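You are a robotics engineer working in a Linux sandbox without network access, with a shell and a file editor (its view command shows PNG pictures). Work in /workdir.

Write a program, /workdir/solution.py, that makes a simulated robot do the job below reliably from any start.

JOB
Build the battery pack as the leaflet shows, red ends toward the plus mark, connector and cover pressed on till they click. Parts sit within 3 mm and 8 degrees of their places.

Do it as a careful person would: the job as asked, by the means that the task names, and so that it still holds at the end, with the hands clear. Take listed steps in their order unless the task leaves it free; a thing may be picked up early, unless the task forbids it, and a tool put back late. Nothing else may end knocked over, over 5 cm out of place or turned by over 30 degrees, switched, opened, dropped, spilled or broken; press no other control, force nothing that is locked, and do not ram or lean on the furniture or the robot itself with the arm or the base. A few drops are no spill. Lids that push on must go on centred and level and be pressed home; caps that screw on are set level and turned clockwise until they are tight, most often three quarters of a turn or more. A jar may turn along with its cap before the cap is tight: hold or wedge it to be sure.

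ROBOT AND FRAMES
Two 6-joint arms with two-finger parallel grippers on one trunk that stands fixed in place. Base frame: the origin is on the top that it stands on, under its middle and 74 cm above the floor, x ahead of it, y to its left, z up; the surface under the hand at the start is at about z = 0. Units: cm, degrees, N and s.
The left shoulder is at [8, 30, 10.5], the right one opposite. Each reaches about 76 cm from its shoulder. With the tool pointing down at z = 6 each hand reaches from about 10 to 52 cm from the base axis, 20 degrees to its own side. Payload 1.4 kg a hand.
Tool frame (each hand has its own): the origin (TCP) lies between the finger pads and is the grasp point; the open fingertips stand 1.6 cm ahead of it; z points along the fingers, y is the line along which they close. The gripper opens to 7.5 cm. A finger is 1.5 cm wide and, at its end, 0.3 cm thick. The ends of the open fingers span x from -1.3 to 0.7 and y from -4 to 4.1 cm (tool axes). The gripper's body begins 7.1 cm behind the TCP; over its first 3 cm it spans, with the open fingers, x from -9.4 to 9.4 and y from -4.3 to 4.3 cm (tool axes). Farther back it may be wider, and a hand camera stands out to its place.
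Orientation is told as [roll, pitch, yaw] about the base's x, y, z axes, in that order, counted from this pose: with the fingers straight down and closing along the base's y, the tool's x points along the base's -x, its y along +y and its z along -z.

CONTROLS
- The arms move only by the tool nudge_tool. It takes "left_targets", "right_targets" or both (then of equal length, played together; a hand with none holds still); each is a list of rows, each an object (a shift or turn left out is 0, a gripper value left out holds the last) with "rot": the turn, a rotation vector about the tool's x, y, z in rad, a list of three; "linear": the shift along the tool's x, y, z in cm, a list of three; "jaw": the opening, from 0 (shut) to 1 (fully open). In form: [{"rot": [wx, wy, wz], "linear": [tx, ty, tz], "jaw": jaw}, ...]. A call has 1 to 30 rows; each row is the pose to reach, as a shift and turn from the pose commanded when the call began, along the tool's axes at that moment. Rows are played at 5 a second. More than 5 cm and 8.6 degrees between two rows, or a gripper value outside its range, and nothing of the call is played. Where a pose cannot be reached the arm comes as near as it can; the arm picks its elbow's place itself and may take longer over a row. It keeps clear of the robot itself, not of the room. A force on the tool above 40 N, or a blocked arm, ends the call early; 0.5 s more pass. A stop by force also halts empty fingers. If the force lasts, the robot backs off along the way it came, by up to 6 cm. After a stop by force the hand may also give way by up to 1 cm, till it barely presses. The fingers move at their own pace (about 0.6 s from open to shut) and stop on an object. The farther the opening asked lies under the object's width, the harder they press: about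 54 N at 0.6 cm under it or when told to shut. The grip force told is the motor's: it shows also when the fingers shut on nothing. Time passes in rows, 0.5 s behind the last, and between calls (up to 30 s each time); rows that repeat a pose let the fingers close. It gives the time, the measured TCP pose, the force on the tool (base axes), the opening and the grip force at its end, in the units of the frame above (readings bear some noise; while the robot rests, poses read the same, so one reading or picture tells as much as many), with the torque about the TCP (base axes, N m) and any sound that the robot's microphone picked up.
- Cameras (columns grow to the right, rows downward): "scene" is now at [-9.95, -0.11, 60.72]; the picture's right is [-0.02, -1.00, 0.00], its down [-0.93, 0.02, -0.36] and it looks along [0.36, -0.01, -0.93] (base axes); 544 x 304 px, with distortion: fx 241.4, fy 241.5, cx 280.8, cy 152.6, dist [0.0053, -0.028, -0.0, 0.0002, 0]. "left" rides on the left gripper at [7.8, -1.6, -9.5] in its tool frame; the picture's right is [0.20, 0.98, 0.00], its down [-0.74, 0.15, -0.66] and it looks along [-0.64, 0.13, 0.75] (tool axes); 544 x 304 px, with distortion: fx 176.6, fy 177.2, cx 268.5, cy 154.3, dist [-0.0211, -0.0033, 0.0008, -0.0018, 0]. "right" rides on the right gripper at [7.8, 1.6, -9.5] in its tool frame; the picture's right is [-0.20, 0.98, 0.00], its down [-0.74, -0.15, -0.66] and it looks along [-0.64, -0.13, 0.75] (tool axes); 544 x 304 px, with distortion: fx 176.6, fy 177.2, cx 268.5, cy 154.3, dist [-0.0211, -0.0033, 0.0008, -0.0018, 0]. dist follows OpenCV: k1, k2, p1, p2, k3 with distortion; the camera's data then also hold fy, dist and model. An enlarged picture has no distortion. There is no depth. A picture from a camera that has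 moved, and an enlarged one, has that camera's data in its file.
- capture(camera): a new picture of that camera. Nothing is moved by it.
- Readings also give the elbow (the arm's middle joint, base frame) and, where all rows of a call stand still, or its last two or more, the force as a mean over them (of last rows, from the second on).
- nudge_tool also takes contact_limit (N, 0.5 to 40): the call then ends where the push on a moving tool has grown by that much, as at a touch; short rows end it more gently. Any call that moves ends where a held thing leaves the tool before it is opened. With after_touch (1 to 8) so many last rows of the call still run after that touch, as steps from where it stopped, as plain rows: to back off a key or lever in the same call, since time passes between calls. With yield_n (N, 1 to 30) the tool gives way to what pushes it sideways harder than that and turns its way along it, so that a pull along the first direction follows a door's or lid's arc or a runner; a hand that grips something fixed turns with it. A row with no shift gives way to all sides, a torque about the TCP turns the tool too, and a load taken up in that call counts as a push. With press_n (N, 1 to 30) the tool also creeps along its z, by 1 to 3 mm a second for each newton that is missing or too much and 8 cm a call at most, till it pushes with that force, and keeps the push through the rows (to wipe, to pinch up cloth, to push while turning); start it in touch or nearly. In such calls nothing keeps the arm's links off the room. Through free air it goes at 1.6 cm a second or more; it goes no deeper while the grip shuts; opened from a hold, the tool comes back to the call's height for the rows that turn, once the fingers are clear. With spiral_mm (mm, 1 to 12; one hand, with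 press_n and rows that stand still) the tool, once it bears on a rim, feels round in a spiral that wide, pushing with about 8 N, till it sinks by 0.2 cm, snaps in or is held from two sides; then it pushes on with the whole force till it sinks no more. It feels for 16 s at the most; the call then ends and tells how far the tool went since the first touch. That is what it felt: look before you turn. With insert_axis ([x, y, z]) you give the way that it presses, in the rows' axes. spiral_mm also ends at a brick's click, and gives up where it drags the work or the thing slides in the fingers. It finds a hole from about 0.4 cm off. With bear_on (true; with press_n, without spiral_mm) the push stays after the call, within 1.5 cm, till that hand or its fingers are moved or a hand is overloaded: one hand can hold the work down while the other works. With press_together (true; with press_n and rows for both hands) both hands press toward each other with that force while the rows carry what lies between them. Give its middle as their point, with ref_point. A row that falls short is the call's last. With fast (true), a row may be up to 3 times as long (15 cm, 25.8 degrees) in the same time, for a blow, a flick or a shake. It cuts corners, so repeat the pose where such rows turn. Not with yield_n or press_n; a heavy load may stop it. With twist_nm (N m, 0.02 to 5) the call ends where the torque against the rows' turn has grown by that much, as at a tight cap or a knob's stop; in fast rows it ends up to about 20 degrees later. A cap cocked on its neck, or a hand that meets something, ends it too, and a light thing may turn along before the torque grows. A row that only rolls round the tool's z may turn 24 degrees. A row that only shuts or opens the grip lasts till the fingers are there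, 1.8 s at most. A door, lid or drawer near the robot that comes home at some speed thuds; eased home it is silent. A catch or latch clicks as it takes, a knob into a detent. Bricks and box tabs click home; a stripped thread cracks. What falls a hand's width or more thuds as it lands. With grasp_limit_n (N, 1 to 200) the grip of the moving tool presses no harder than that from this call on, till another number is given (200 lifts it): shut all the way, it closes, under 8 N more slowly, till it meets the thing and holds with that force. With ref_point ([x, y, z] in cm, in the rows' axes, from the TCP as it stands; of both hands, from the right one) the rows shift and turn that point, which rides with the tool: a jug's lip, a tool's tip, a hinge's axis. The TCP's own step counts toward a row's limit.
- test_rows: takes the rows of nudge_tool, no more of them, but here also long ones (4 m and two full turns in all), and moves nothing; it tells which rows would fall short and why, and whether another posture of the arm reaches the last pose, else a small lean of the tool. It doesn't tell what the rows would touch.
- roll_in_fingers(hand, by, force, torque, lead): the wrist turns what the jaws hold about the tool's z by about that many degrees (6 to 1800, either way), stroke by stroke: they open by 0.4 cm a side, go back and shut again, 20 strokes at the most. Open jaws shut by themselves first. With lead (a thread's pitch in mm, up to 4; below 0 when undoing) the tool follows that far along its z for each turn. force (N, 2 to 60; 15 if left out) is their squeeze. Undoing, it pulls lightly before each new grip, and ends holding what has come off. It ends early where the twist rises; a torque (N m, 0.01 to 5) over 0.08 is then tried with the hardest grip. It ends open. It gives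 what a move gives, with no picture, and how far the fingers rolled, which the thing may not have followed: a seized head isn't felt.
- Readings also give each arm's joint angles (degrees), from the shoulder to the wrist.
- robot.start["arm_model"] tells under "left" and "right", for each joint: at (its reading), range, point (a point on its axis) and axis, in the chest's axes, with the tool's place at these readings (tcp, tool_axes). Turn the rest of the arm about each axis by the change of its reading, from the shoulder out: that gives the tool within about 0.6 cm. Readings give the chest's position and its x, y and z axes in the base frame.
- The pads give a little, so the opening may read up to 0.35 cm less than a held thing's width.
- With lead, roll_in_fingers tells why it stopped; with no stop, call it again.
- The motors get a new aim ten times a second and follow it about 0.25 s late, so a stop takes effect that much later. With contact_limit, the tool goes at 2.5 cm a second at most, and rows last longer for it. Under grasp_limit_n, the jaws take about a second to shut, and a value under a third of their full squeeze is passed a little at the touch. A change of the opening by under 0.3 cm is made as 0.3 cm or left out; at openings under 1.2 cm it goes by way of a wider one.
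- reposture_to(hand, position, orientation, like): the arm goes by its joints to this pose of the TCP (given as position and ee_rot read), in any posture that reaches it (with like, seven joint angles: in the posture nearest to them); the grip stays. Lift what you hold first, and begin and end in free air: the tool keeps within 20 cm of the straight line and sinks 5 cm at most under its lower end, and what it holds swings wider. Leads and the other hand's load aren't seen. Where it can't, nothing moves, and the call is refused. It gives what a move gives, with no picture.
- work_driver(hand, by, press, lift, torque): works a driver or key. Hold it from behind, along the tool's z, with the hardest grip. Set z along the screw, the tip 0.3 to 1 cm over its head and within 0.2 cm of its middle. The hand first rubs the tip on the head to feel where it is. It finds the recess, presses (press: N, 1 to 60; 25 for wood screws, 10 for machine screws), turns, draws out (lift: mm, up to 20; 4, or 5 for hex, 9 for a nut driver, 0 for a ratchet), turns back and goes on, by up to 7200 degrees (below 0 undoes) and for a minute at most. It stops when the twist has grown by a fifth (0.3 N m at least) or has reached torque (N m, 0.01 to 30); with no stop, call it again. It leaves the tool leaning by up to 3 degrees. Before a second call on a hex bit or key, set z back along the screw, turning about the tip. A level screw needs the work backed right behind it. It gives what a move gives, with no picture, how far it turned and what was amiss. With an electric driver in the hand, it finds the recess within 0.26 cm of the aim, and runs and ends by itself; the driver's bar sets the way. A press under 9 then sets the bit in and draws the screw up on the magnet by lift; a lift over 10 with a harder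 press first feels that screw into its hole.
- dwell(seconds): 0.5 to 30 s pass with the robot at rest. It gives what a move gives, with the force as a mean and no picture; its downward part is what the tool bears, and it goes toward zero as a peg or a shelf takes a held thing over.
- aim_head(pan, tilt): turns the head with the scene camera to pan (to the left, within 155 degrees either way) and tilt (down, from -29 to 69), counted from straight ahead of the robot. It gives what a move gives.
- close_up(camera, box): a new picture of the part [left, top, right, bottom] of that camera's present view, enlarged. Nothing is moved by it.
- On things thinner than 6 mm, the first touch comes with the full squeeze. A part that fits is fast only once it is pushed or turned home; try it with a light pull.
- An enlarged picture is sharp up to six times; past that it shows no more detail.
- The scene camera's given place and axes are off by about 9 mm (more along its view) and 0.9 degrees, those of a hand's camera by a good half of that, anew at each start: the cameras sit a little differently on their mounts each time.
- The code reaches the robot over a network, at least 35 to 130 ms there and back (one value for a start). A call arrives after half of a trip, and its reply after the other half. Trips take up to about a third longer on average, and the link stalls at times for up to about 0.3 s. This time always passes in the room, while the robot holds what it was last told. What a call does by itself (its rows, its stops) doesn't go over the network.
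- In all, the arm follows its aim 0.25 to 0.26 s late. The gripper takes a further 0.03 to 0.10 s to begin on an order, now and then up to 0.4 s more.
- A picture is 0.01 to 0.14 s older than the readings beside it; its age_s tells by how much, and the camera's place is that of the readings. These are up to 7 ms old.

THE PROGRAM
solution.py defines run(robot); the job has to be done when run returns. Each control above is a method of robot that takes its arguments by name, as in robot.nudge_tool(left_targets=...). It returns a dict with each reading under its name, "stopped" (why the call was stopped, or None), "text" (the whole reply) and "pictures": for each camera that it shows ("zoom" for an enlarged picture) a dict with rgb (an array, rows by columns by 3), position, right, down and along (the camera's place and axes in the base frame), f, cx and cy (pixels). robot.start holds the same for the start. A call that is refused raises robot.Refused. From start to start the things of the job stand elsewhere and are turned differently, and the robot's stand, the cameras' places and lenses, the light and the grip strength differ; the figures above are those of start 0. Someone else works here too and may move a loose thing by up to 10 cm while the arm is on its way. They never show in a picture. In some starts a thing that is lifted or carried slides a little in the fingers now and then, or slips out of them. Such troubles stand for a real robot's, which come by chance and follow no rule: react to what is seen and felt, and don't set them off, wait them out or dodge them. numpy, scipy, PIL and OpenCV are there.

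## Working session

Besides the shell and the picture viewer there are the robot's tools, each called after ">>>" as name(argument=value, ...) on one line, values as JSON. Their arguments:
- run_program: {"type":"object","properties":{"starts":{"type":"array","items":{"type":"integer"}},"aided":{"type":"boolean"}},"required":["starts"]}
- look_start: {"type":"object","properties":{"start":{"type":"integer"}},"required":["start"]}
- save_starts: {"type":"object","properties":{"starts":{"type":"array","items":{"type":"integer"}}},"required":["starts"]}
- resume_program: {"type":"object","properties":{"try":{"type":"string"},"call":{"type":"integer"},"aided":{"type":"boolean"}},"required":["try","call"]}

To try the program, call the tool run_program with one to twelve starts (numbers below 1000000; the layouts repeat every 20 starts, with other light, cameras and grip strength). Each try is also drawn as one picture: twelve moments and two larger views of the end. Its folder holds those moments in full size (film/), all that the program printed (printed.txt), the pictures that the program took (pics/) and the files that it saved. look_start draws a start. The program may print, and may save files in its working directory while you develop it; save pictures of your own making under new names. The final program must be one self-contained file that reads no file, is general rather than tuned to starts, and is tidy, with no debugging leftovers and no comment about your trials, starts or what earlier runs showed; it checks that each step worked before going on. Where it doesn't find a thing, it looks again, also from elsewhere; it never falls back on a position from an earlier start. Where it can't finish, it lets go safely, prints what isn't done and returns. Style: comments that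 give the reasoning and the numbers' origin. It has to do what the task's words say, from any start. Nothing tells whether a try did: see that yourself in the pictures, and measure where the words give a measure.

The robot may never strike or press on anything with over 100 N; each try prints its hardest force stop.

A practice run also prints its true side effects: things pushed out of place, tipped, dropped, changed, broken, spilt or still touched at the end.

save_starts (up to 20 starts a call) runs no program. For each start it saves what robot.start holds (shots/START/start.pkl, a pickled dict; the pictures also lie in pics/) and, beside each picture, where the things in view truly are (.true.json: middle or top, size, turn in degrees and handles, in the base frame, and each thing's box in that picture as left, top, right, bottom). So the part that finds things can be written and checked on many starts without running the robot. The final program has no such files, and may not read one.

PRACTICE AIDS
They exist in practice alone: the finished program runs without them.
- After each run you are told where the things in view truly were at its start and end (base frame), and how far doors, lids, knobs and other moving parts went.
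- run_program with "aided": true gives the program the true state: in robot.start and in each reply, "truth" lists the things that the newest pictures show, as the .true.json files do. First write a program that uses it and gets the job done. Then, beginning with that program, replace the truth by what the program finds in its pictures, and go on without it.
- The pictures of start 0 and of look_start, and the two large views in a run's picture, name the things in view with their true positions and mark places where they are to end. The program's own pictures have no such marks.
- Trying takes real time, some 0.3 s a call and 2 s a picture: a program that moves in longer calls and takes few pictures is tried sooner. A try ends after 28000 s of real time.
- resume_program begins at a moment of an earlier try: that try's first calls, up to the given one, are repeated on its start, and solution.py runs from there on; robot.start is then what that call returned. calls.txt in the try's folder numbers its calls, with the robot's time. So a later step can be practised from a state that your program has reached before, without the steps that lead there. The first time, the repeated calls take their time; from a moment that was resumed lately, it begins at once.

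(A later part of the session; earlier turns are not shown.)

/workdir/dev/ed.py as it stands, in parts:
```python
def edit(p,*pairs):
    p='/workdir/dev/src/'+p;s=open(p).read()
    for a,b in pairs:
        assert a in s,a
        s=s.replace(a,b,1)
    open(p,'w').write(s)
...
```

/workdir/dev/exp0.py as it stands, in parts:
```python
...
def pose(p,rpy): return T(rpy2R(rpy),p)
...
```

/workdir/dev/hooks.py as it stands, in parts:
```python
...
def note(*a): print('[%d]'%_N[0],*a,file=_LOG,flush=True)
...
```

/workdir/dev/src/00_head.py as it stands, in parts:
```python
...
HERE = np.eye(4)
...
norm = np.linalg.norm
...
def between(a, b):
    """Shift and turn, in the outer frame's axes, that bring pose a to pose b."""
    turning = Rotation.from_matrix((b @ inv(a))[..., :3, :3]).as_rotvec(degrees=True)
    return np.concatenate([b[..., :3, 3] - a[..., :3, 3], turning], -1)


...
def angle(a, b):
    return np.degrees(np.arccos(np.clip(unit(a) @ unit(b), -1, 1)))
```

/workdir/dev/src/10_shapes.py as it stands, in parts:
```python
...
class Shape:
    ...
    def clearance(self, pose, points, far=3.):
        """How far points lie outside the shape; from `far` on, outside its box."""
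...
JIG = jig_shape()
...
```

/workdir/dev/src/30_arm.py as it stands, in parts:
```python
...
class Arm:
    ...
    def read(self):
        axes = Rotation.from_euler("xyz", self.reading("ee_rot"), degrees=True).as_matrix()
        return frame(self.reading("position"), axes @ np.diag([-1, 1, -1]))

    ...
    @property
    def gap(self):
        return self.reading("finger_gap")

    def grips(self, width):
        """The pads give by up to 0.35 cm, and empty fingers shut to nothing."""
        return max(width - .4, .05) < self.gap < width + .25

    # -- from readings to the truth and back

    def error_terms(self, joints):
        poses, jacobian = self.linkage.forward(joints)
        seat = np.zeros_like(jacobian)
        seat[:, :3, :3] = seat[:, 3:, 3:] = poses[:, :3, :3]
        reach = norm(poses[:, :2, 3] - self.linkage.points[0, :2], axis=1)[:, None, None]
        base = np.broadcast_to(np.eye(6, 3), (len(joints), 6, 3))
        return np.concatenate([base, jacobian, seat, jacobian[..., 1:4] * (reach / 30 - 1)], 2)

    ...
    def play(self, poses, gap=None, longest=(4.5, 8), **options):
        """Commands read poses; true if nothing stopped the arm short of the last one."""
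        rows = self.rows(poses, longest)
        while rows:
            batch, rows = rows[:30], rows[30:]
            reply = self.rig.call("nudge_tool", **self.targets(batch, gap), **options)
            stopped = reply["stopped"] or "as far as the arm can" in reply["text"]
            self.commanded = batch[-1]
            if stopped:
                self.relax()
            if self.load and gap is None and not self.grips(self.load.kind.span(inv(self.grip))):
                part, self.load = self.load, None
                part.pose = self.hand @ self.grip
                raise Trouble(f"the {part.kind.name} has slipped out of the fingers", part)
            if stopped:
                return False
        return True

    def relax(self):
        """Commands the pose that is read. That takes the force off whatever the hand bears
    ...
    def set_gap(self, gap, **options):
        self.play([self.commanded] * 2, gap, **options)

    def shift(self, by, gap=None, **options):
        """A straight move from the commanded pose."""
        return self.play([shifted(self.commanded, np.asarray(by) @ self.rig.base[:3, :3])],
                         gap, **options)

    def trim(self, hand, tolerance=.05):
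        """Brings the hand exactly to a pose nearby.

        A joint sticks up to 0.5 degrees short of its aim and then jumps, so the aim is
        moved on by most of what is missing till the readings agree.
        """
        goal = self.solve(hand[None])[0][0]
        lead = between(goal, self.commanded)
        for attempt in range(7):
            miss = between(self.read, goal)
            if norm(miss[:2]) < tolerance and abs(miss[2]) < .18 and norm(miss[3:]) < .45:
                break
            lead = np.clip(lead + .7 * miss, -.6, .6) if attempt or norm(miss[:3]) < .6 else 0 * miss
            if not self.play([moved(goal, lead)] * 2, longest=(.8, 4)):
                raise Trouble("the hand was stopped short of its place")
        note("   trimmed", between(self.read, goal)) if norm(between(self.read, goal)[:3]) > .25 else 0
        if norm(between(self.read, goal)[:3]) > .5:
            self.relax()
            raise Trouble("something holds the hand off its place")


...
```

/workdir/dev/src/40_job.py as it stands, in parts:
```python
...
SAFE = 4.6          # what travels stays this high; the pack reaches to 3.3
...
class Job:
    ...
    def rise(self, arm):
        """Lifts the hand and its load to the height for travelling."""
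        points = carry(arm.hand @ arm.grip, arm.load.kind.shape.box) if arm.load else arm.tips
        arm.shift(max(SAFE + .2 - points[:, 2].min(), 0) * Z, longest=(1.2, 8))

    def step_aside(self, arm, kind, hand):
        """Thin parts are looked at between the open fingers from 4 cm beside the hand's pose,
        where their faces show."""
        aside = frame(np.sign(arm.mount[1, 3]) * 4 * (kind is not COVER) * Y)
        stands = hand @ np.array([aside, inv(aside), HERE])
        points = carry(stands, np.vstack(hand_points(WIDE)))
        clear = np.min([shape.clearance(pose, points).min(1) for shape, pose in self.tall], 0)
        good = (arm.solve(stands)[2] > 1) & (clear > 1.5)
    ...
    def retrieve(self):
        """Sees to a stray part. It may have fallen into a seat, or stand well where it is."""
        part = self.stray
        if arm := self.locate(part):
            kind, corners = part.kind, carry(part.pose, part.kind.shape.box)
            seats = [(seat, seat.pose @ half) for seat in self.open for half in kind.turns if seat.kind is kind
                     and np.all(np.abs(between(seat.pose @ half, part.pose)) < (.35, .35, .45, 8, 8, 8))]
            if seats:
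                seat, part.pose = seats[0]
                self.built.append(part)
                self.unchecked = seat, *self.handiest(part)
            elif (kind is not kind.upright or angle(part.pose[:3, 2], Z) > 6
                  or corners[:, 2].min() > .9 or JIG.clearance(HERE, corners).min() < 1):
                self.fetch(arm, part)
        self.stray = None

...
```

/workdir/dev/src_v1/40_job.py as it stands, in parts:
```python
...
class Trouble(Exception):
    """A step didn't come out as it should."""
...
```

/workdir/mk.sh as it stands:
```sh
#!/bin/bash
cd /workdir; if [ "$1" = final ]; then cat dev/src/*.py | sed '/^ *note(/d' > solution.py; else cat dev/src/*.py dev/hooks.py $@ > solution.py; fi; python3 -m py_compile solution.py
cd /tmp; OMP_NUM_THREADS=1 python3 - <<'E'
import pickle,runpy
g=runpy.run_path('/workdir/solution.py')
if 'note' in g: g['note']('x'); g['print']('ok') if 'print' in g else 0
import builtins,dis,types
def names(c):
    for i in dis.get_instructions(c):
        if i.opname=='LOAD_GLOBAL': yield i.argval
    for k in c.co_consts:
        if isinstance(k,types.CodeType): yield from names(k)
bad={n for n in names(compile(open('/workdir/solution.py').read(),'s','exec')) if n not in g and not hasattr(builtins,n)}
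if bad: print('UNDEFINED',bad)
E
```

```bash
cd /workdir && cp -r dev/src dev/src_v5 && cat dev/ed.py && cat dev/hooks.py && python3 - <<'E'
exec(open('/workdir/dev/ed.py').read())
edit('40_job.py',
("""        arm.shift(max(SAFE + .2 - points[:, 2].min(), 0) * Z, longest=(1.2, 8))
""","""        arm.shift(max(SAFE + .2 - points[:, 2].min(), 0) * Z, longest=(1.2, 8))
        note("   rise lag", round(norm(between(arm.read, arm.commanded)[:3]), 2)) if norm(between(arm.read, arm.commanded)[:3]) > .7 else 0
        # A free hand comes to rest within a centimetre of its command.
        if arm.load and norm(between(arm.read, arm.commanded)[:3]) > 1.6:
            arm.relax()
            part = arm.unload()
            arm.set_gap(arm.gap + 1)
            raise Trouble(f"the {part.kind.name} is held back by something", part)
"""),
("""            elif (kind is not kind.upright or angle(part.pose[:3, 2], Z) > 6
                  or corners[:, 2].min() > .9 or JIG.clearance(HERE, corners).min() < 1):
""","""            # A thin part's roll is hard to tell from above, and the pads right up to 30 degrees.
            elif (kind is not kind.upright or np.any(np.abs(part.pose[2, :2]) > (.14, .5))
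                  or corners[:, 2].min() > .9 or JIG.clearance(HERE, corners).min() < 1):
"""))
edit('30_arm.py',
("""                part, self.load = self.load, None
                part.pose = self.hand @ self.grip
                raise Trouble(f"the {part.kind.name} has slipped out of the fingers", part)
""","""                part = self.unload()
                raise Trouble(f"the {part.kind.name} has slipped out of the fingers", part)
"""),
("""    # -- from readings to the truth and back
""","""    def unload(self):
        \"\"\"Gives the held part, as lying where the hand has it now.\"\"\"
        part, self.load = self.load, None
        part.pose = self.hand @ self.grip
        return part

    # -- from readings to the truth and back
"""),
("""        if norm(between(self.read, goal)[:3]) > .5:""","""        if norm(between(self.read, goal)[:3]) > .7:"""))
E
./mk.sh
```

```text
def edit(p,*pairs):
    p='/workdir/dev/src/'+p;s=open(p).read()
    for a,b in pairs:
        assert a in s,a
        s=s.replace(a,b,1)
    open(p,'w').write(s)
def block(p,start,end,new):
    p='/workdir/dev/src/'+p;s=open(p).read()
    i=s.index(start);j=s.index(end,i) if end else len(s);open(p,'w').write(s[:i]+new+s[j:])


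# ======== dev hooks
import pickle, sys, time, traceback
np.set_printoptions(precision=2, suppress=True, linewidth=200)
_LOG=open('notes.txt','w'); _FITS=[]; _N=[0]; _T0=time.time(); _CALLS=[]
def note(*a): print('[%d]'%_N[0],*a,file=_LOG,flush=True)
def _name(shape):
    for k in (BOARD,CELL,CONNECTOR,COVER,*PLATES.values()):
        if k.shape is shape: return k.name
        if k.forms[-1].shape is shape: return 'lying '+k.name
    return 'jig' if shape is JIG or shape is BED else 'fingers'
def _tag(shape): return _name(shape) if _name(shape)!='fingers' else shape.solids
_call=Rig.call
def _c(self,name,**k):
    r=_call(self,name,**k); _N[0]+=1
    _CALLS.append((name,k,{**{a:b for a,b in r.items() if a!='pictures'},'est':[(_name(a.load.kind.shape),a.hand,a.grip) for a in getattr(self,'arms',[]) if a.load],'base':self.base[:3,3]}))
    if name not in('close_up','test_rows'):
        odd=[l for l in r['text'].split('\n') if not re.match(r'(clock|left_|right_|chest|head pan|(left|right) joints allow)',l)]
        if odd: note('   !',name,' | '.join(odd)[:420])
    return r
Rig.call=_c
_vi=View.__init__
def _v(self,*a): _vi(self,*a); self.n=_N[0]
View.__init__=_v
_init=Fit.__init__; _VIEWS={}
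def _i(self,shape,guess,views,others,spread,*a,**k):
    _init(self,shape,guess,views,others,spread,*a,**k)
    for v in views[::-1]:
      if not hasattr(v,'saved'):
        v.saved=1; cv2.imwrite('v%03d.png'%v.n,np.clip(v.image[...,::-1]*160,0,255).astype(np.uint8))
    _FITS.append(dict(more=[(w.n,w.f,w.centre,w.pose.copy()) for w in views[1:]],n=v.n,f=v.f,c=v.centre,view=v.pose.copy(),shape=_tag(shape),guess=guess,pose=self.pose,spread=spread,a=a,k=k,q=self.quality,
        others=[(_tag(s),p) for s,p in others],by=sys._getframe(1).f_code.co_name))
    if (self.spread[0]>.07 or _FITS[-1]['by']!='fitted') and _FITS[-1]['by'] not in('<genexpr>','fit_loose','sight_load'): note('   fit%d %s %s q%.2f n%d'%(len(_FITS)-1,_FITS[-1]['by'],_name(shape),self.quality,self.count),self.step)
Fit.__init__=_i
def _wrap(cls,name,after=None):
    f=getattr(cls,name)
    def g(self,*a,**k):
        if not after: note(name,*[getattr(x,'side',None) or x.kind.name for x in a if isinstance(x,(Arm,Part))],'t=%d'%(time.time()-_T0))
        r=f(self,*a,**k)
        if after: after(self,r,*a)
        return r
    setattr(cls,name,g)
for _n in('meet_jig','pick','place','comb','set_down','retrieve','hand_over'): _wrap(Job,_n)
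_wrap(Job,'survey',lambda s,r,*a:note('survey base',s.rig.base[:3,3],len(s.pads),len(s.leaflets),[(p.kind.name,*p.pose[:2,3].round(1).tolist()) for p in s.loose]))
_wrap(Job,'plan',lambda s,r,*a:note('plan',r[0].side,r[1].kind.name,r[1].pose[:3,3],'grasp',r[2][:3,3],r[2][:3,2],'seat' if r[3] else 'detour seat',r[4][:3,3]))
_wrap(Arm,'set_gap',lambda s,r,g,*a:note('   gap',round(g,2),'->',s.gap,s.reading('grasp_force')))
_KINDS={k.name:k for k in (BOARD,CELL,CONNECTOR,COVER,*PLATES.values())}; _SEATS=[s for st in STEPS for s in st]; _STATES={}; _RESUME=None
_ARM=('met_jig','commanded','mount','stiffness','evidence','last_joints','last_rest')
_plan=Job.plan
def _p(self,*a,**k):
    if not any(a.load for a in self.rig.arms):
        import copy
        _STATES[_N[0]]=copy.deepcopy(dict(arms=[{k:getattr(a,k) for k in _ARM} for a in self.rig.arms],base=self.rig.base,readings={k:v for k,v in self.rig.readings.items() if k!='pictures'},
          loose=[(p.kind.name,p.pose) for p in self.loose],built=[(p.kind.name,p.pose) for p in self.built],open=[_SEATS.index(s) for s in self.open],
          pads=[(s.solids[0].corners,p) for s,p in self.pads],leaflets=[(s.solids[0].corners,p) for s,p in self.leaflets],busy=self.busy and self.busy.side,head_mount=self.head_mount,clearings=self.clearings))
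    return _plan(self,*a,**k)
Job.plan=_p
_jinit=Job.__init__
def _ji(self,robot):
    if not _RESUME:
        _STATES['start']=robot.start;return _jinit(self,robot)
    S=pickle.load(open('/workdir/runs/%s/states.pkl'%_RESUME[0],'rb'));s=S[_RESUME[1]];_STATES['start']=S['start'];_N[0]=_RESUME[1];_CALLS.extend([('x',{},{})]*_N[0])
    class R:
        start=S['start']
        def __getattr__(_,n): return getattr(robot,n)
    _jinit(self,R());r=self.rig;r.readings.update(s['readings']);r.base=s['base']
    for a,d in zip(r.arms,s['arms']): a.__dict__.update({'met_jig':True,**d})
    self.loose,self.built=([Part(_KINDS[n],p) for n,p in s[k]] for k in('loose','built'));self.open=[_SEATS[i] for i in s['open']]
    self.pads=[(Shape([Solid(c,PINK)]),p) for c,p in s['pads']];self.leaflets=[(Shape([Solid(c,WHITE)]),p) for c,p in s['leaflets']]
    self.head_mount=s['head_mount'];self.clearings=s.get('clearings');self.busy={a.side:a for a in r.arms}.get(s['busy'])
Job.__init__=_ji
_survey=Job.survey
def _sv(self):
    if _RESUME and not hasattr(self,'resumed'): self.resumed=True;return
    _survey(self)
Job.survey=_sv
_ALWAYS_FEEL=False
_ls=Job.looks_seated
def _l(self,arm,part,hand):
    r=_ls(self,arm,part,hand)
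    return r and not (_ALWAYS_FEEL and not part.kind.catch)
Job.looks_seated=_l
_run=run
def run(robot):
    try: _run(robot)
    except Exception as e:
        note(traceback.format_exc()); print(repr(e))
    finally:
        note('end t=%d'%(time.time()-_T0)); pickle.dump(_CALLS,open('calls.pkl','wb')); pickle.dump(_STATES,open('states.pkl','wb')); pickle.dump([{**d,'shape':d['shape'] if isinstance(d['shape'],str) else [(s.corners,s.colour,s.radius) for s in d['shape']],'others':[(s if isinstance(s,str) else [(x.corners,x.colour,x.radius) for x in s],p) for s,p in d['others']]} for d in _FITS],open('fits.pkl','wb'))
```

>>> run_program(starts=[79,80,81,82,83,84,85,86,87,88,89,90], aided=true)

```text
start 79: the program ran to its end; ended at 637 s after 454 calls; force stops 0; side effects: none; picture: runs/048_start79/film.png
truly, at the start (base frame, cm): battery cell middle [20.9, 17.5, 1.5], turned 90.0 degrees; battery cell middle [20.9, 12.9, 1.5], turned 90.0 degrees; battery cell middle [20.9, 8.3, 1.5], turned 90.0 degrees; battery cell middle [20.9, 3.7, 1.5], turned 90.0 degrees; battery cell middle [20.9, -0.9, 1.5], turned 90.0 degrees; battery cell middle [20.9, -5.5, 1.5], turned 90.0 degrees; blue contact plate middle [20.9, -21.9, 1.4], turned -90.0 degrees; white contact plate middle [20.9, -11.5, 1.4], turned -90.0 degrees; white contact plate middle [20.9, -27.1, 1.4], turned -90.0 degrees; red contact plate middle [20.9, -16.7, 1.4], turned -90.0 degrees; protection board middle [1.8, -13.0, 0.9], turned -32.0 degrees; battery connector middle [38.5, -33.7, 0.8], turned 22.0 degrees; battery cover middle [43.4, 17.9, 0.7], turned -94.0 degrees; lid hinge middle [33.9, 31.0, 1.4], turned 0.0 degrees; lid hinge middle [33.9, 36.0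, 1.4], turned 0.0 degrees; flat battery middle [42.4, 41.0, 1.3], turned -90.0 degrees
truly, at the end (base frame, cm): battery connector middle [33.3, -17.3, 2.0], turned 90.0 degrees; battery cover middle [33.3, -5.0, 2.8], turned -90.0 degrees; memory stick middle [19.6, 45.0, 1.0], turned -90.0 degrees; processor middle [26.4, 46.8, 1.0], turned 0.0 degrees; radio card middle [26.4, 40.0, 1.0], turned -90.0 degrees; memory stick middle [19.6, 34.8, 1.0], turned -90.0 degrees; speaker middle [33.9, 47.5, 1.4], turned -90.0 degrees; speaker middle [33.9, 42.3, 1.4], turned -90.0 degrees; port board middle [26.4, 33.5, 1.3], turned -90.0 degrees; lid hinge middle [33.9, 36.0, 1.4], turned 0.0 degrees; coin cell middle [26.4, 28.0, 1.0], turned -90.0 degrees; lid hinge middle [33.9, 31.0, 1.4], turned 0.0 degrees; flat battery middle [42.4, 41.0, 1.3], turned -90.0 degrees
The pack is built.

start 80: the program ran to its end; ended at 820 s after 555 calls; force stops 0; side effects: none; picture: runs/048_start80/film.png
truly, at the start (base frame, cm): battery cell middle [15.9, 22.5, 1.5], turned 90.0 degrees; battery cell middle [15.9, 17.9, 1.5], turned 90.0 degrees; battery cell middle [15.9, 13.3, 1.5], turned 90.0 degrees; battery cell middle [15.9, 8.7, 1.5], turned 90.0 degrees; battery cell middle [15.9, 4.1, 1.5], turned 90.0 degrees; battery cell middle [15.4, -2.8, 1.4], turned 92.0 degrees; blue contact plate middle [15.9, -16.9, 1.4], turned -90.0 degrees; white contact plate middle [15.9, -6.5, 1.4], turned -90.0 degrees; white contact plate middle [15.9, -22.1, 1.4], turned -90.0 degrees; red contact plate middle [15.9, -11.7, 1.4], turned -90.0 degrees; protection board middle [0.6, -16.3, 0.9], turned 78.0 degrees; battery connector middle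 [36.0, -4.7, 0.8], turned -18.0 degrees; battery cover middle [38.2, 11.1, 0.6], turned -87.0 degrees; lid hinge middle [28.9, 36.0, 1.4], turned 0.0 degrees; lid hinge middle [28.9, 41.0, 1.4], turned 0.0 degrees; flat battery middle [37.4, 46.0, 1.3], turned -90.0 degrees
truly, at the end (base frame, cm): battery connector middle [28.3, -12.3, 2.0], turned -91.0 degrees; battery cover middle [28.3, 0.0, 2.8], turned -90.0 degrees; processor middle [21.4, 51.8, 1.0], turned 0.0 degrees; radio card middle [21.4, 45.0, 1.0], turned -90.0 degrees; speaker middle [28.9, 52.5, 1.4], turned -90.0 degrees; memory stick middle [14.6, 39.8, 1.0], turned -90.0 degrees; speaker middle [28.9, 47.3, 1.4], turned -90.0 degrees; port board middle [21.4, 38.5, 1.3], turned -90.0 degrees; lid hinge middle [28.9, 41.0, 1.4], turned 0.0 degrees; coin cell middle [21.4, 33.0, 1.0], turned -90.0 degrees; lid hinge middle [28.9, 36.0, 1.4], turned 0.0 degrees; flat battery middle [37.4, 46.0, 1.3], turned -90.0 degrees; leaflet middle [54.3, 74.0, 13.3], turned -90.0 degrees
Trouble: the arm was stopped on its way.
Trouble: the hand was stopped on its way down.
Trouble: the arm was stopped on its way.
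Trouble: the arm was stopped on its way.
The pack is built.

start 81: the program ran to its end; ended at 734 s after 494 calls; force stops 0; side effects: none; picture: runs/048_start81/film.png
truly, at the start (base frame, cm): battery cell middle [25.9, 22.5, 1.5], turned 90.0 degrees; battery cell middle [25.9, 17.9, 1.5], turned 90.0 degrees; battery cell middle [25.9, 13.3, 1.5], turned 90.0 degrees; battery cell middle [25.9, 8.7, 1.5], turned 90.0 degrees; battery cell middle [25.9, 4.1, 1.5], turned 90.0 degrees; battery cell middle [25.9, -0.5, 1.5], turned 90.0 degrees; blue contact plate middle [25.9, -16.9, 1.4], turned -90.0 degrees; white contact plate middle [25.9, -22.1, 1.4], turned -90.0 degrees; red contact plate middle [25.9, -11.7, 1.4], turned -90.0 degrees; protection board middle [43.1, -19.0, 0.9], turned -109.0 degrees; battery connector middle [43.5, 13.5, 0.8], turned -179.0 degrees; battery cover middle [50.0, 9.8, 0.6], turned -92.0 degrees; lid hinge middle [38.9, 36.0, 1.4], turned 0.0 degrees; coin cell middle [31.4, 33.0, 1.0], turned -90.0 degrees; lid hinge middle [38.9, 41.0, 1.4], turned 0.0 degrees; port board middle [31.4, 38.5, 1.3], turned -90.0 degrees
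truly, at the end (base frame, cm): battery connector middle [38.3, -12.3, 2.0], turned 90.0 degrees; battery cover middle [38.3, 0.0, 2.8], turned -90.0 degrees; memory stick middle [24.6, 50.0, 1.0], turned -90.0 degrees; processor middle [31.4, 51.8, 1.0], turned 0.0 degrees; memory stick middle [24.6, 39.8, 1.0], turned -90.0 degrees; radio card middle [31.4, 45.0, 1.0], turned -90.0 degrees; port board middle [31.4, 38.5, 1.3], turned -90.0 degrees; speaker middle [38.9, 52.5, 1.4], turned -90.0 degrees; speaker middle [38.9, 47.3, 1.4], turned -90.0 degrees; coin cell middle [31.4, 33.0, 1.0], turned -90.0 degrees; lid hinge middle [38.9, 41.0, 1.4], turned 0.0 degrees; lid hinge middle [38.9, 36.0, 1.4], turned 0.0 degrees; flat battery middle [47.4, 46.0, 1.3], turned -90.0 degrees
The pack is built.

start 82: the program ran to its end; ended at 760 s after 511 calls; force stops 0; side effects: none; picture: runs/048_start82/film.png
truly, at the start (base frame, cm): battery cell middle [25.9, 27.5, 1.5], turned 90.0 degrees; battery cell middle [25.9, 22.9, 1.5], turned 90.0 degrees; battery cell middle [25.9, 18.3, 1.5], turned 90.0 degrees; battery cell middle [25.9, 13.7, 1.5], turned 90.0 degrees; battery cell middle [25.9, 9.1, 1.5], turned 90.0 degrees; battery cell middle [26.2, 2.2, 1.4], turned 90.0 degrees; blue contact plate middle [25.9, -11.9, 1.4], turned -90.0 degrees; white contact plate middle [25.9, -1.5, 1.4], turned -90.0 degrees; white contact plate middle [25.9, -17.1, 1.4], turned -90.0 degrees; red contact plate middle [25.9, -6.7, 1.4], turned -90.0 degrees; protection board middle [37.7, -15.1, 0.9], turned 0.0 degrees; battery connector middle [51.6, -5.5, 0.8], turned -139.0 degrees; battery cover middle [48.5, 14.1, 0.6], turned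 -82.0 degrees; lid hinge middle [38.9, 41.0, 1.4], turned 0.0 degrees; coin cell middle [31.4, 38.0, 1.0], turned -90.0 degrees; port board middle [31.4, 43.5, 1.3], turned -90.0 degrees
truly, at the end (base frame, cm): battery connector middle [38.3, -7.3, 2.0], turned -90.0 degrees; battery cover middle [38.3, 5.0, 2.8], turned -90.0 degrees; memory stick middle [24.6, 55.0, 1.0], turned -90.0 degrees; memory stick middle [24.6, 44.8, 1.0], turned -90.0 degrees; radio card middle [31.4, 50.0, 1.0], turned -90.0 degrees; processor middle [31.4, 56.8, 1.0], turned 0.0 degrees; port board middle [31.4, 43.5, 1.3], turned -90.0 degrees; coin cell middle [31.4, 38.0, 1.0], turned -90.0 degrees; speaker middle [38.9, 52.3, 1.4], turned -90.0 degrees; lid hinge middle [38.9, 46.0, 1.4], turned 0.0 degrees; speaker middle [38.9, 57.5, 1.4], turned -90.0 degrees; lid hinge middle [38.9, 41.0, 1.4], turned 0.0 degrees; flat battery middle [47.4, 51.0, 1.3], turned -90.0 degrees
The pack is built.

start 83: the program ran to its end; ended at 793 s after 561 calls; force stops 0; side effects: none; picture: runs/048_start83/film.png
truly, at the start (base frame, cm): battery cell middle [25.9, 22.5, 1.5], turned 90.0 degrees; battery cell middle [25.9, 17.9, 1.5], turned 90.0 degrees; battery cell middle [25.9, 13.3, 1.5], turned 90.0 degrees; battery cell middle [25.9, 8.7, 1.5], turned 90.0 degrees; battery cell middle [25.9, 4.1, 1.5], turned 90.0 degrees; battery cell middle [25.9, -0.5, 1.5], turned 90.0 degrees; blue contact plate middle [25.9, -16.9, 1.4], turned -90.0 degrees; white contact plate middle [25.9, -6.5, 1.4], turned -90.0 degrees; white contact plate middle [25.9, -22.1, 1.4], turned -90.0 degrees; red contact plate middle [25.9, -11.7, 1.4], turned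 -90.0 degrees; protection board middle [36.6, -27.7, 0.9], turned -44.0 degrees; battery connector middle [35.3, -18.3, 0.8], turned 131.0 degrees; battery cover middle [47.6, 3.3, 0.6], turned -91.0 degrees; lid hinge middle [38.9, 36.0, 1.4], turned 0.0 degrees; coin cell middle [31.4, 33.0, 1.0], turned -90.0 degrees; lid hinge middle [38.9, 41.0, 1.4], turned 0.0 degrees
truly, at the end (base frame, cm): battery connector middle [38.3, -12.3, 2.0], turned 90.0 degrees; battery cover middle [38.3, 0.0, 2.8], turned -90.0 degrees; memory stick middle [24.6, 50.0, 1.0], turned -90.0 degrees; memory stick middle [24.6, 39.8, 1.0], turned -90.0 degrees; processor middle [31.4, 51.8, 1.0], turned 0.0 degrees; radio card middle [31.4, 45.0, 1.0], turned -90.0 degrees; port board middle [31.4, 38.5, 1.3], turned -90.0 degrees; speaker middle [38.9, 52.5, 1.4], turned -90.0 degrees; speaker middle [38.9, 47.3, 1.4], turned -90.0 degrees; coin cell middle [31.4, 33.0, 1.0], turned -90.0 degrees; lid hinge middle [38.9, 41.0, 1.4], turned 0.0 degrees; lid hinge middle [38.9, 36.0, 1.4], turned 0.0 degrees; flat battery middle [47.4, 46.0, 1.3], turned -90.0 degrees
The pack is built.

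start 84: the program ran to its end; ended at 691 s after 487 calls; force stops 0; side effects: none; picture: runs/048_start84/film.png
truly, at the start (base frame, cm): battery cell middle [25.9, 22.5, 1.5], turned 90.0 degrees; battery cell middle [25.9, 17.9, 1.5], turned 90.0 degrees; battery cell middle [25.9, 13.3, 1.5], turned 90.0 degrees; battery cell middle [25.9, 8.7, 1.5], turned 90.0 degrees; battery cell middle [25.9, 4.1, 1.5], turned 90.0 degrees; battery cell middle [26.0, -2.7, 1.4], turned 91.0 degrees; blue contact plate middle [25.9, -16.9, 1.4], turned -90.0 degrees; white contact plate middle [25.9, -6.5, 1.4], turned -90.0 degrees; white contact plate middle [25.9, -22.1, 1.4], turned -90.0 degrees; red contact plate middle [25.9, -11.7, 1.4], turned -90.0 degrees; protection board middle [30.1, -30.4, 0.9], turned -137.0 degrees; battery connector middle [43.8, -20.3, 0.8], turned 152.0 degrees; battery cover middle [47.7, 15.3, 0.6], turned -85.0 degrees; lid hinge middle [38.9, 36.0, 1.4], turned 0.0 degrees; coin cell middle [31.4, 33.0, 1.0], turned -90.0 degrees; lid hinge middle [38.9, 41.0, 1.4], turned 0.0 degrees
truly, at the end (base frame, cm): battery connector middle [38.3, -12.3, 2.0], turned 90.0 degrees; battery cover middle [38.3, 0.0, 2.8], turned -90.0 degrees; memory stick middle [24.6, 50.0, 1.0], turned -90.0 degrees; memory stick middle [24.6, 39.8, 1.0], turned -90.0 degrees; processor middle [31.4, 51.8, 1.0], turned 0.0 degrees; radio card middle [31.4, 45.0, 1.0], turned -90.0 degrees; port board middle [31.4, 38.5, 1.3], turned -90.0 degrees; speaker middle [38.9, 52.5, 1.4], turned -90.0 degrees; speaker middle [38.9, 47.3, 1.4], turned -90.0 degrees; coin cell middle [31.4, 33.0, 1.0], turned -90.0 degrees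; lid hinge middle [38.9, 41.0, 1.4], turned 0.0 degrees; lid hinge middle [38.9, 36.0, 1.4], turned 0.0 degrees; flat battery middle [47.4, 46.0, 1.3], turned -90.0 degrees
The pack is built.

start 85: the program ran to its end; ended at 632 s after 467 calls; force stops 0; side effects: none; picture: runs/048_start85/film.png
truly, at the start (base frame, cm): battery cell middle [25.9, 27.5, 1.5], turned 90.0 degrees; battery cell middle [25.9, 22.9, 1.5], turned 90.0 degrees; battery cell middle [25.9, 18.3, 1.5], turned 90.0 degrees; battery cell middle [25.9, 13.7, 1.5], turned 90.0 degrees; battery cell middle [25.9, 9.1, 1.5], turned 90.0 degrees; battery cell middle [25.5, 4.5, 1.5], turned 90.0 degrees; blue contact plate middle [25.9, -11.9, 1.4], turned -90.0 degrees; white contact plate middle [25.9, -1.5, 1.4], turned -90.0 degrees; white contact plate middle [25.9, -17.1, 1.4], turned -90.0 degrees; red contact plate middle [25.9, -6.7, 1.4], turned -90.0 degrees; protection board middle [42.7, -18.4, 0.9], turned 102.0 degrees; battery connector middle [35.9, -18.4, 0.8], turned -87.0 degrees; battery cover middle [47.6, 18.2, 0.6], turned -85.0 degrees; lid hinge middle [38.9, 41.0, 1.4], turned 0.0 degrees; coin cell middle [31.4, 38.0, 1.0], turned -90.0 degrees; port board middle [31.4, 43.5, 1.3], turned -90.0 degrees
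truly, at the end (base frame, cm): battery connector middle [38.3, -7.3, 2.0], turned -91.0 degrees; battery cover middle [38.3, 5.0, 2.8], turned -90.0 degrees; memory stick middle [24.6, 55.0, 1.0], turned -90.0 degrees; memory stick middle [24.6, 44.8, 1.0], turned -90.0 degrees; radio card middle [31.4, 50.0, 1.0], turned -90.0 degrees; processor middle [31.4, 56.8, 1.0], turned 0.0 degrees; port board middle [31.4, 43.5, 1.3], turned -90.0 degrees; coin cell middle [31.4, 38.0, 1.0], turned -90.0 degrees; speaker middle [38.9, 52.3, 1.4], turned -90.0 degrees; lid hinge middle [38.9, 46.0, 1.4], turned 0.0 degrees; speaker middle [38.9, 57.5, 1.4], turned -90.0 degrees; lid hinge middle [38.9, 41.0, 1.4], turned 0.0 degrees; flat battery middle [47.4, 51.0, 1.3], turned -90.0 degrees
The pack is built.

start 86: the program ran to its end; ended at 660 s after 473 calls; force stops 0; side effects: none; picture: runs/048_start86/film.png
truly, at the start (base frame, cm): battery cell middle [25.9, 27.5, 1.5], turned 90.0 degrees; battery cell middle [25.9, 22.9, 1.5], turned 90.0 degrees; battery cell middle [25.9, 18.3, 1.5], turned 90.0 degrees; battery cell middle [25.9, 13.7, 1.5], turned 90.0 degrees; battery cell middle [25.9, 9.1, 1.5], turned 90.0 degrees; battery cell middle [25.9, 4.5, 1.5], turned 90.0 degrees; blue contact plate middle [25.9, -11.9, 1.4], turned -90.0 degrees; white contact plate middle [25.9, -17.1, 1.4], turned -90.0 degrees; red contact plate middle [25.9, -6.7, 1.4], turned -90.0 degrees; protection board middle [42.8, -21.6, 0.9], turned -32.0 degrees; battery connector middle [32.9, -23.0, 0.8], turned -138.0 degrees; battery cover middle [47.7, 19.5, 0.6], turned -81.0 degrees; lid hinge middle [38.9, 41.0, 1.4], turned 0.0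 degrees; coin cell middle [31.4, 38.0, 1.0], turned -90.0 degrees; port board middle [31.4, 43.5, 1.3], turned -90.0 degrees; lid hinge middle [38.9, 46.0, 1.4], turned 0.0 degrees
truly, at the end (base frame, cm): battery connector middle [38.3, -7.3, 2.0], turned -90.0 degrees; battery cover middle [38.3, 5.0, 2.8], turned -90.0 degrees; memory stick middle [24.6, 55.0, 1.0], turned -90.0 degrees; memory stick middle [24.6, 44.8, 1.0], turned -90.0 degrees; radio card middle [31.4, 50.0, 1.0], turned -90.0 degrees; processor middle [31.4, 56.8, 1.0], turned 0.0 degrees; port board middle [31.4, 43.5, 1.3], turned -90.0 degrees; coin cell middle [31.4, 38.0, 1.0], turned -90.0 degrees; speaker middle [38.9, 52.3, 1.4], turned -90.0 degrees; speaker middle [38.9, 57.5, 1.4], turned -90.0 degrees; lid hinge middle [38.9, 46.0, 1.4], turned 0.0 degrees; lid hinge middle [38.9, 41.0, 1.4], turned 0.0 degrees; flat battery middle [47.4, 51.0, 1.3], turned -90.0 degrees
The pack is built.

start 87: the program ran to its end; ended at 639 s after 462 calls; force stops 0; side effects: none; picture: runs/048_start87/film.png
truly, at the start (base frame, cm): battery cell middle [25.9, 12.5, 1.5], turned 90.0 degrees; battery cell middle [25.9, 7.9, 1.5], turned 90.0 degrees; battery cell middle [25.9, 3.3, 1.5], turned 90.0 degrees; battery cell middle [25.9, -1.3, 1.5], turned 90.0 degrees; battery cell middle [25.9, -5.9, 1.5], turned 90.0 degrees; battery cell middle [25.9, -10.5, 1.5], turned 90.0 degrees; blue contact plate middle [25.9, -26.9, 1.4], turned -90.0 degrees; white contact plate middle [25.9, -16.5, 1.4], turned -90.0 degrees; white contact plate middle [25.9, -32.1, 1.4], turned -90.0 degrees; red contact plate middle [25.9, -21.7, 1.4], turned -90.0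 degrees; protection board middle [40.0, -38.7, 0.9], turned 41.0 degrees; battery connector middle [17.6, -11.9, 0.8], turned -51.0 degrees; battery cover middle [46.9, 5.7, 0.6], turned -80.0 degrees; lid hinge middle [38.9, 31.0, 1.4], turned 0.0 degrees; lid hinge middle [38.9, 26.0, 1.4], turned 0.0 degrees; speaker middle [38.9, 37.3, 1.4], turned -90.0 degrees
truly, at the end (base frame, cm): battery connector middle [38.3, -22.3, 2.0], turned -91.0 degrees; battery cover middle [38.3, -10.0, 2.8], turned -90.0 degrees; memory stick middle [24.6, 40.0, 1.0], turned -90.0 degrees; processor middle [31.4, 41.8, 1.0], turned 0.0 degrees; radio card middle [31.4, 35.0, 1.0], turned -90.0 degrees; memory stick middle [24.6, 29.8, 1.0], turned -90.0 degrees; speaker middle [38.9, 42.5, 1.4], turned -90.0 degrees; speaker middle [38.9, 37.3, 1.4], turned -90.0 degrees; port board middle [31.4, 28.5, 1.3], turned -90.0 degrees; lid hinge middle [38.9, 31.0, 1.4], turned 0.0 degrees; coin cell middle [31.4, 23.0, 1.0], turned -90.0 degrees; lid hinge middle [38.9, 26.0, 1.4], turned 0.0 degrees; flat battery middle [47.4, 36.0, 1.3], turned -90.0 degrees
The pack is built.

start 88: the program ran to its end; ended at 663 s after 496 calls; force stops 0; side effects: none; picture: runs/048_start88/film.png
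truly, at the start (base frame, cm): battery cell middle [25.9, 12.5, 1.5], turned 90.0 degrees; battery cell middle [25.9, 7.9, 1.5], turned 90.0 degrees; battery cell middle [25.9, 3.3, 1.5], turned 90.0 degrees; battery cell middle [25.9, -1.3, 1.5], turned 90.0 degrees; battery cell middle [25.9, -5.9, 1.5], turned 90.0 degrees; battery cell middle [25.9, -10.5, 1.5], turned 90.0 degrees; blue contact plate middle [25.9, -26.9, 1.4], turned -90.0 degrees; white contact plate middle [25.9, -16.5, 1.4], turned -90.0 degrees; white contact plate middle [25.9, -32.1, 1.4], turned -90.0 degrees; red contact plate middle [25.9, -21.7, 1.4], turned -90.0 degrees; protection board middle [31.6, -39.7, 0.9], turned 166.0 degrees; battery connector middle [51.6, -22.3, 0.8], turned -7.0 degrees; battery cover middle [48.0, -5.2, 0.6], turned 82.0 degrees; lid hinge middle [38.9, 31.0, 1.4], turned 0.0 degrees; lid hinge middle [38.9, 26.0, 1.4], turned 0.0 degrees; speaker middle [38.9, 37.3, 1.4], turned -90.0 degrees
truly, at the end (base frame, cm): battery connector middle [38.3, -22.3, 2.0], turned 90.0 degrees; battery cover middle [38.3, -10.0, 2.8], turned -90.0 degrees; memory stick middle [24.6, 40.0, 1.0], turned -90.0 degrees; processor middle [31.4, 41.8, 1.0], turned 0.0 degrees; radio card middle [31.4, 35.0, 1.0], turned -90.0 degrees; memory stick middle [24.6, 29.8, 1.0], turned -90.0 degrees; speaker middle [38.9, 42.5, 1.4], turned -90.0 degrees; speaker middle [38.9, 37.3, 1.4], turned -90.0 degrees; port board middle [31.4, 28.5, 1.3], turned -90.0 degrees; lid hinge middle [38.9, 31.0, 1.4], turned 0.0 degrees; coin cell middle [31.4, 23.0, 1.0], turned -90.0 degrees; lid hinge middle [38.9, 26.0, 1.4], turned 0.0 degrees; flat battery middle [47.4, 36.0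, 1.3], turned -90.0 degrees
The pack is built.

start 89: the program ran to its end; ended at 641 s after 456 calls; force stops 0; side effects: none; picture: runs/048_start89/film.png
truly, at the start (base frame, cm): battery cell middle [25.9, 22.5, 1.5], turned 90.0 degrees; battery cell middle [25.9, 17.9, 1.5], turned 90.0 degrees; battery cell middle [25.9, 13.3, 1.5], turned 90.0 degrees; battery cell middle [25.9, 8.7, 1.5], turned 90.0 degrees; battery cell middle [25.9, 4.1, 1.5], turned 90.0 degrees; battery cell middle [26.1, -2.3, 1.4], turned 95.0 degrees; blue contact plate middle [25.9, -16.9, 1.4], turned -90.0 degrees; white contact plate middle [25.9, -6.5, 1.4], turned -90.0 degrees; white contact plate middle [25.9, -22.1, 1.4], turned -90.0 degrees; red contact plate middle [25.9, -11.7, 1.4], turned -90.0 degrees; protection board middle [31.4, -34.9, 0.9], turned -164.0 degrees; battery connector middle [22.3, -29.6, 0.8], turned 121.0 degrees; battery cover middle [48.5, 12.8, 0.6], turned -85.0 degrees; lid hinge middle [38.9, 36.0, 1.4], turned 0.0 degrees; coin cell middle [31.4, 33.0, 1.0], turned -90.0 degrees; lid hinge middle [38.9, 41.0, 1.4], turned 0.0 degrees
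truly, at the end (base frame, cm): battery connector middle [38.3, -12.3, 2.0], turned 90.0 degrees; battery cover middle [38.3, 0.0, 2.8], turned -90.0 degrees; memory stick middle [24.6, 50.0, 1.0], turned -90.0 degrees; memory stick middle [24.6, 39.8, 1.0], turned -90.0 degrees; processor middle [31.4, 51.8, 1.0], turned 0.0 degrees; radio card middle [31.4, 45.0, 1.0], turned -90.0 degrees; port board middle [31.4, 38.5, 1.3], turned -90.0 degrees; speaker middle [38.9, 52.5, 1.4], turned -90.0 degrees; speaker middle [38.9, 47.3, 1.4], turned -90.0 degrees; coin cell middle [31.4, 33.0, 1.0], turned -90.0 degrees; lid hinge middle [38.9, 41.0, 1.4], turned 0.0 degrees; lid hinge middle [38.9, 36.0, 1.4], turned 0.0 degrees; flat battery middle [47.4, 46.0, 1.3], turned -90.0 degrees
The pack is built.

start 90: the program ran to its end; ended at 674 s after 495 calls; force stops 0; side effects: none; picture: runs/048_start90/film.png
truly, at the start (base frame, cm): battery cell middle [20.9, 17.5, 1.5], turned 90.0 degrees; battery cell middle [20.9, 12.9, 1.5], turned 90.0 degrees; battery cell middle [21.3, 8.3, 1.5], turned 90.0 degrees; battery cell middle [20.9, 3.7, 1.5], turned 90.0 degrees; battery cell middle [20.9, -0.9, 1.5], turned 90.0 degrees; battery cell middle [20.9, -5.5, 1.5], turned 90.0 degrees; blue contact plate middle [20.9, -21.9, 1.4], turned -90.0 degrees; white contact plate middle [20.9, -11.5, 1.4], turned -90.0 degrees; white contact plate middle [20.9, -27.1, 1.4], turned -90.0 degrees; red contact plate middle [20.9, -16.7, 1.4], turned -90.0 degrees; protection board middle [34.1, -25.4, 0.9], turned 1.0 degrees; battery connector middle [26.9, -33.5, 0.8], turned -146.0 degrees; battery cover middle [42.2, 6.8, 0.6],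 turned -86.0 degrees; lid hinge middle [33.9, 31.0, 1.4], turned 0.0 degrees; lid hinge middle [33.9, 36.0, 1.4], turned 0.0 degrees; flat battery middle [42.4, 41.0, 1.3], turned -90.0 degrees
truly, at the end (base frame, cm): battery connector middle [33.3, -17.3, 2.0], turned -90.0 degrees; battery cover middle [33.3, -5.0, 2.8], turned -91.0 degrees; memory stick middle [19.6, 45.0, 1.0], turned -90.0 degrees; processor middle [26.4, 46.8, 1.0], turned 0.0 degrees; radio card middle [26.4, 40.0, 1.0], turned -90.0 degrees; memory stick middle [19.6, 34.8, 1.0], turned -90.0 degrees; speaker middle [33.9, 47.5, 1.4], turned -90.0 degrees; speaker middle [33.9, 42.3, 1.4], turned -90.0 degrees; port board middle [26.4, 33.5, 1.3], turned -90.0 degrees; lid hinge middle [33.9, 36.0, 1.4], turned 0.0 degrees; coin cell middle [26.4, 28.0, 1.0], turned -90.0 degrees; lid hinge middle [33.9, 31.0, 1.4], turned 0.0 degrees; flat battery middle [42.4, 41.0, 1.3], turned -90.0 degrees
The pack is built.
```

```bash
cd /workdir && cat dev/dn.sh; grep -h "rise lag" runs/048_*/notes.txt | awk '{print $4}' | sort -n | tail -5; grep -c "rise lag" runs/048_*/notes.txt | tr '\n' ' '; echo; grep -B4 TROUBLE runs/048_start80/notes.txt | cut -c1-330
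```

```text
#!/bin/bash
# dn.sh run [from] [to] : notes of drops
awk -F'[][]' -v a=${2:-0} -v b=${3:-99999} '$2>=a && $2<=b' /workdir/runs/$1/notes.txt | grep -E "DROP|TROUBLE|located|fetch|hand over|hand_over|gap|!|seated|felt|set_down|trimmed|Error|fit.*hand_over" | grep -v "gap 7.0\|gap 1.5" | uniq -f1 | cut -c1-${W:-230}
0.72
runs/048_start79/notes.txt:0 runs/048_start80/notes.txt:0 runs/048_start81/notes.txt:0 runs/048_start82/notes.txt:0 runs/048_start83/notes.txt:0 runs/048_start84/notes.txt:0 runs/048_start85/notes.txt:0 runs/048_start86/notes.txt:0 runs/048_start87/notes.txt:0 runs/048_start88/notes.txt:0 runs/048_start89/notes.txt:0 runs/048_start90/notes.txt:1 
[54]    touch 0.05
[56] plan right board [-27.56 -16.31   0.9 ] grasp [-1.88  0.    1.8 ] [-0.14  0.   -0.99] seat [2.4 0.  2.1]
[56] pick right board t=107
[58]    ! nudge_tool right hand out of reach, approached as far as the arm can: row 6 (row 6: the arm would meet the robot's body; short by 0.9 cm and 1.0 degrees)
[59] TROUBLE the arm was stopped on its way
--
[78]    identify board [(0.3, -27.5, -17.1), (0.15, -27.0, -13.5)]
[78]    sighted [0.66, 0.66] [ 0.03 -0.77  0.   -0.22  0.04  0.05]
[82]    last board q0.57 n201 [ 0.1  -0.01  0.   -0.39  0.07  0.12]
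[83]    ! nudge_tool left hand out of reach, approached as far as the arm can: row 7 (row 7: the arm would meet the robot's body; short by 0.3 cm and 0.0 degrees)
[84] TROUBLE the hand was stopped on its way down
[87]    ! nudge_tool left hand out of reach, approached as far as the arm can: row 1 (row 1: the arm would meet the robot's body; short by 0.5 cm and 1.0 degrees)
[87] TROUBLE the arm was stopped on its way
--
[102] survey base [-28.95   0.11   0.01] 3 2 [('cover', 10.1, 11.2), ('cell', -12.5, 13.1), ('cell', -12.5, 17.7), ('cell', -12.5, 22.3), ('cell', -12.4, 8.6), ('cell', -12.9, -2.9), ('cell', -12.3, 4.1), ('board', -27.6, -16.3), ('connector', 7.8, -4.7), ('blue plate', -12.3, -16.9), ('white plate', -12.3, -22.1), ('white plate
[102] plan right board [-27.56 -16.31   0.9 ] grasp [ 1.88 -0.    1.8 ] [ 0.14 -0.   -0.99] seat [2.4 0.  2.1]
[102] pick right board t=187
[104]    ! nudge_tool right hand out of reach, approached as far as the arm can: row 17 (row 17: the arm would meet the robot's body; short by 1.0 cm and 2.0 degrees)
[105] TROUBLE the arm was stopped on its way
```

```bash
cd /workdir && for r in runs/048_*; do echo "$r taps=$(grep -c '\] left' $r/notes.txt) felt=$(grep -c 'felt' $r/notes.txt) comb=$(grep -c '\] comb' $r/notes.txt) setdown=$(grep -c '\] set_down' $r/notes.txt) pick=$(grep -c '\] pick' $r/notes.txt) trimmed=$(grep -c trimmed $r/notes.txt) $(tail -1 $r/notes.txt)"; done; grep -h '   !' runs/048_*/notes.txt | sed 's/^\[[0-9]*\] *//' | sed 's/[0-9.-]\+/N/g' | cut -c1-150 | sort | uniq -c | sort -rn | head -20
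```

```text
runs/048_start79 taps=14 felt=0 comb=0 setdown=0 pick=13 trimmed=0 [454] end t=642
runs/048_start80 taps=17 felt=0 comb=0 setdown=0 pick=16 trimmed=0 [554] end t=853
runs/048_start81 taps=13 felt=0 comb=0 setdown=1 pick=14 trimmed=0 [494] end t=776
runs/048_start82 taps=13 felt=1 comb=0 setdown=1 pick=14 trimmed=0 [511] end t=778
runs/048_start83 taps=14 felt=0 comb=1 setdown=0 pick=15 trimmed=0 [561] end t=789
runs/048_start84 taps=16 felt=0 comb=0 setdown=0 pick=13 trimmed=0 [487] end t=688
runs/048_start85 taps=13 felt=0 comb=0 setdown=0 pick=14 trimmed=0 [467] end t=641
runs/048_start86 taps=13 felt=0 comb=0 setdown=0 pick=13 trimmed=0 [473] end t=653
runs/048_start87 taps=13 felt=0 comb=0 setdown=0 pick=13 trimmed=0 [462] end t=638
runs/048_start88 taps=14 felt=1 comb=0 setdown=1 pick=14 trimmed=0 [496] end t=689
runs/048_start89 taps=13 felt=0 comb=0 setdown=0 pick=13 trimmed=0 [456] end t=634
runs/048_start90 taps=13 felt=0 comb=0 setdown=0 pick=13 trimmed=0 [495] end t=674
     24 ! nudge_tool heard: snap
      2 ! nudge_tool right hand out of reach, approached as far as the arm can: row N (row N: the arm would meet the robot's body; short by N cm and N degrees
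      2 ! nudge_tool left hand out of reach, approached as far as the arm can: row N (row N: the arm would meet the robot's body; short by N cm and N degrees)
```

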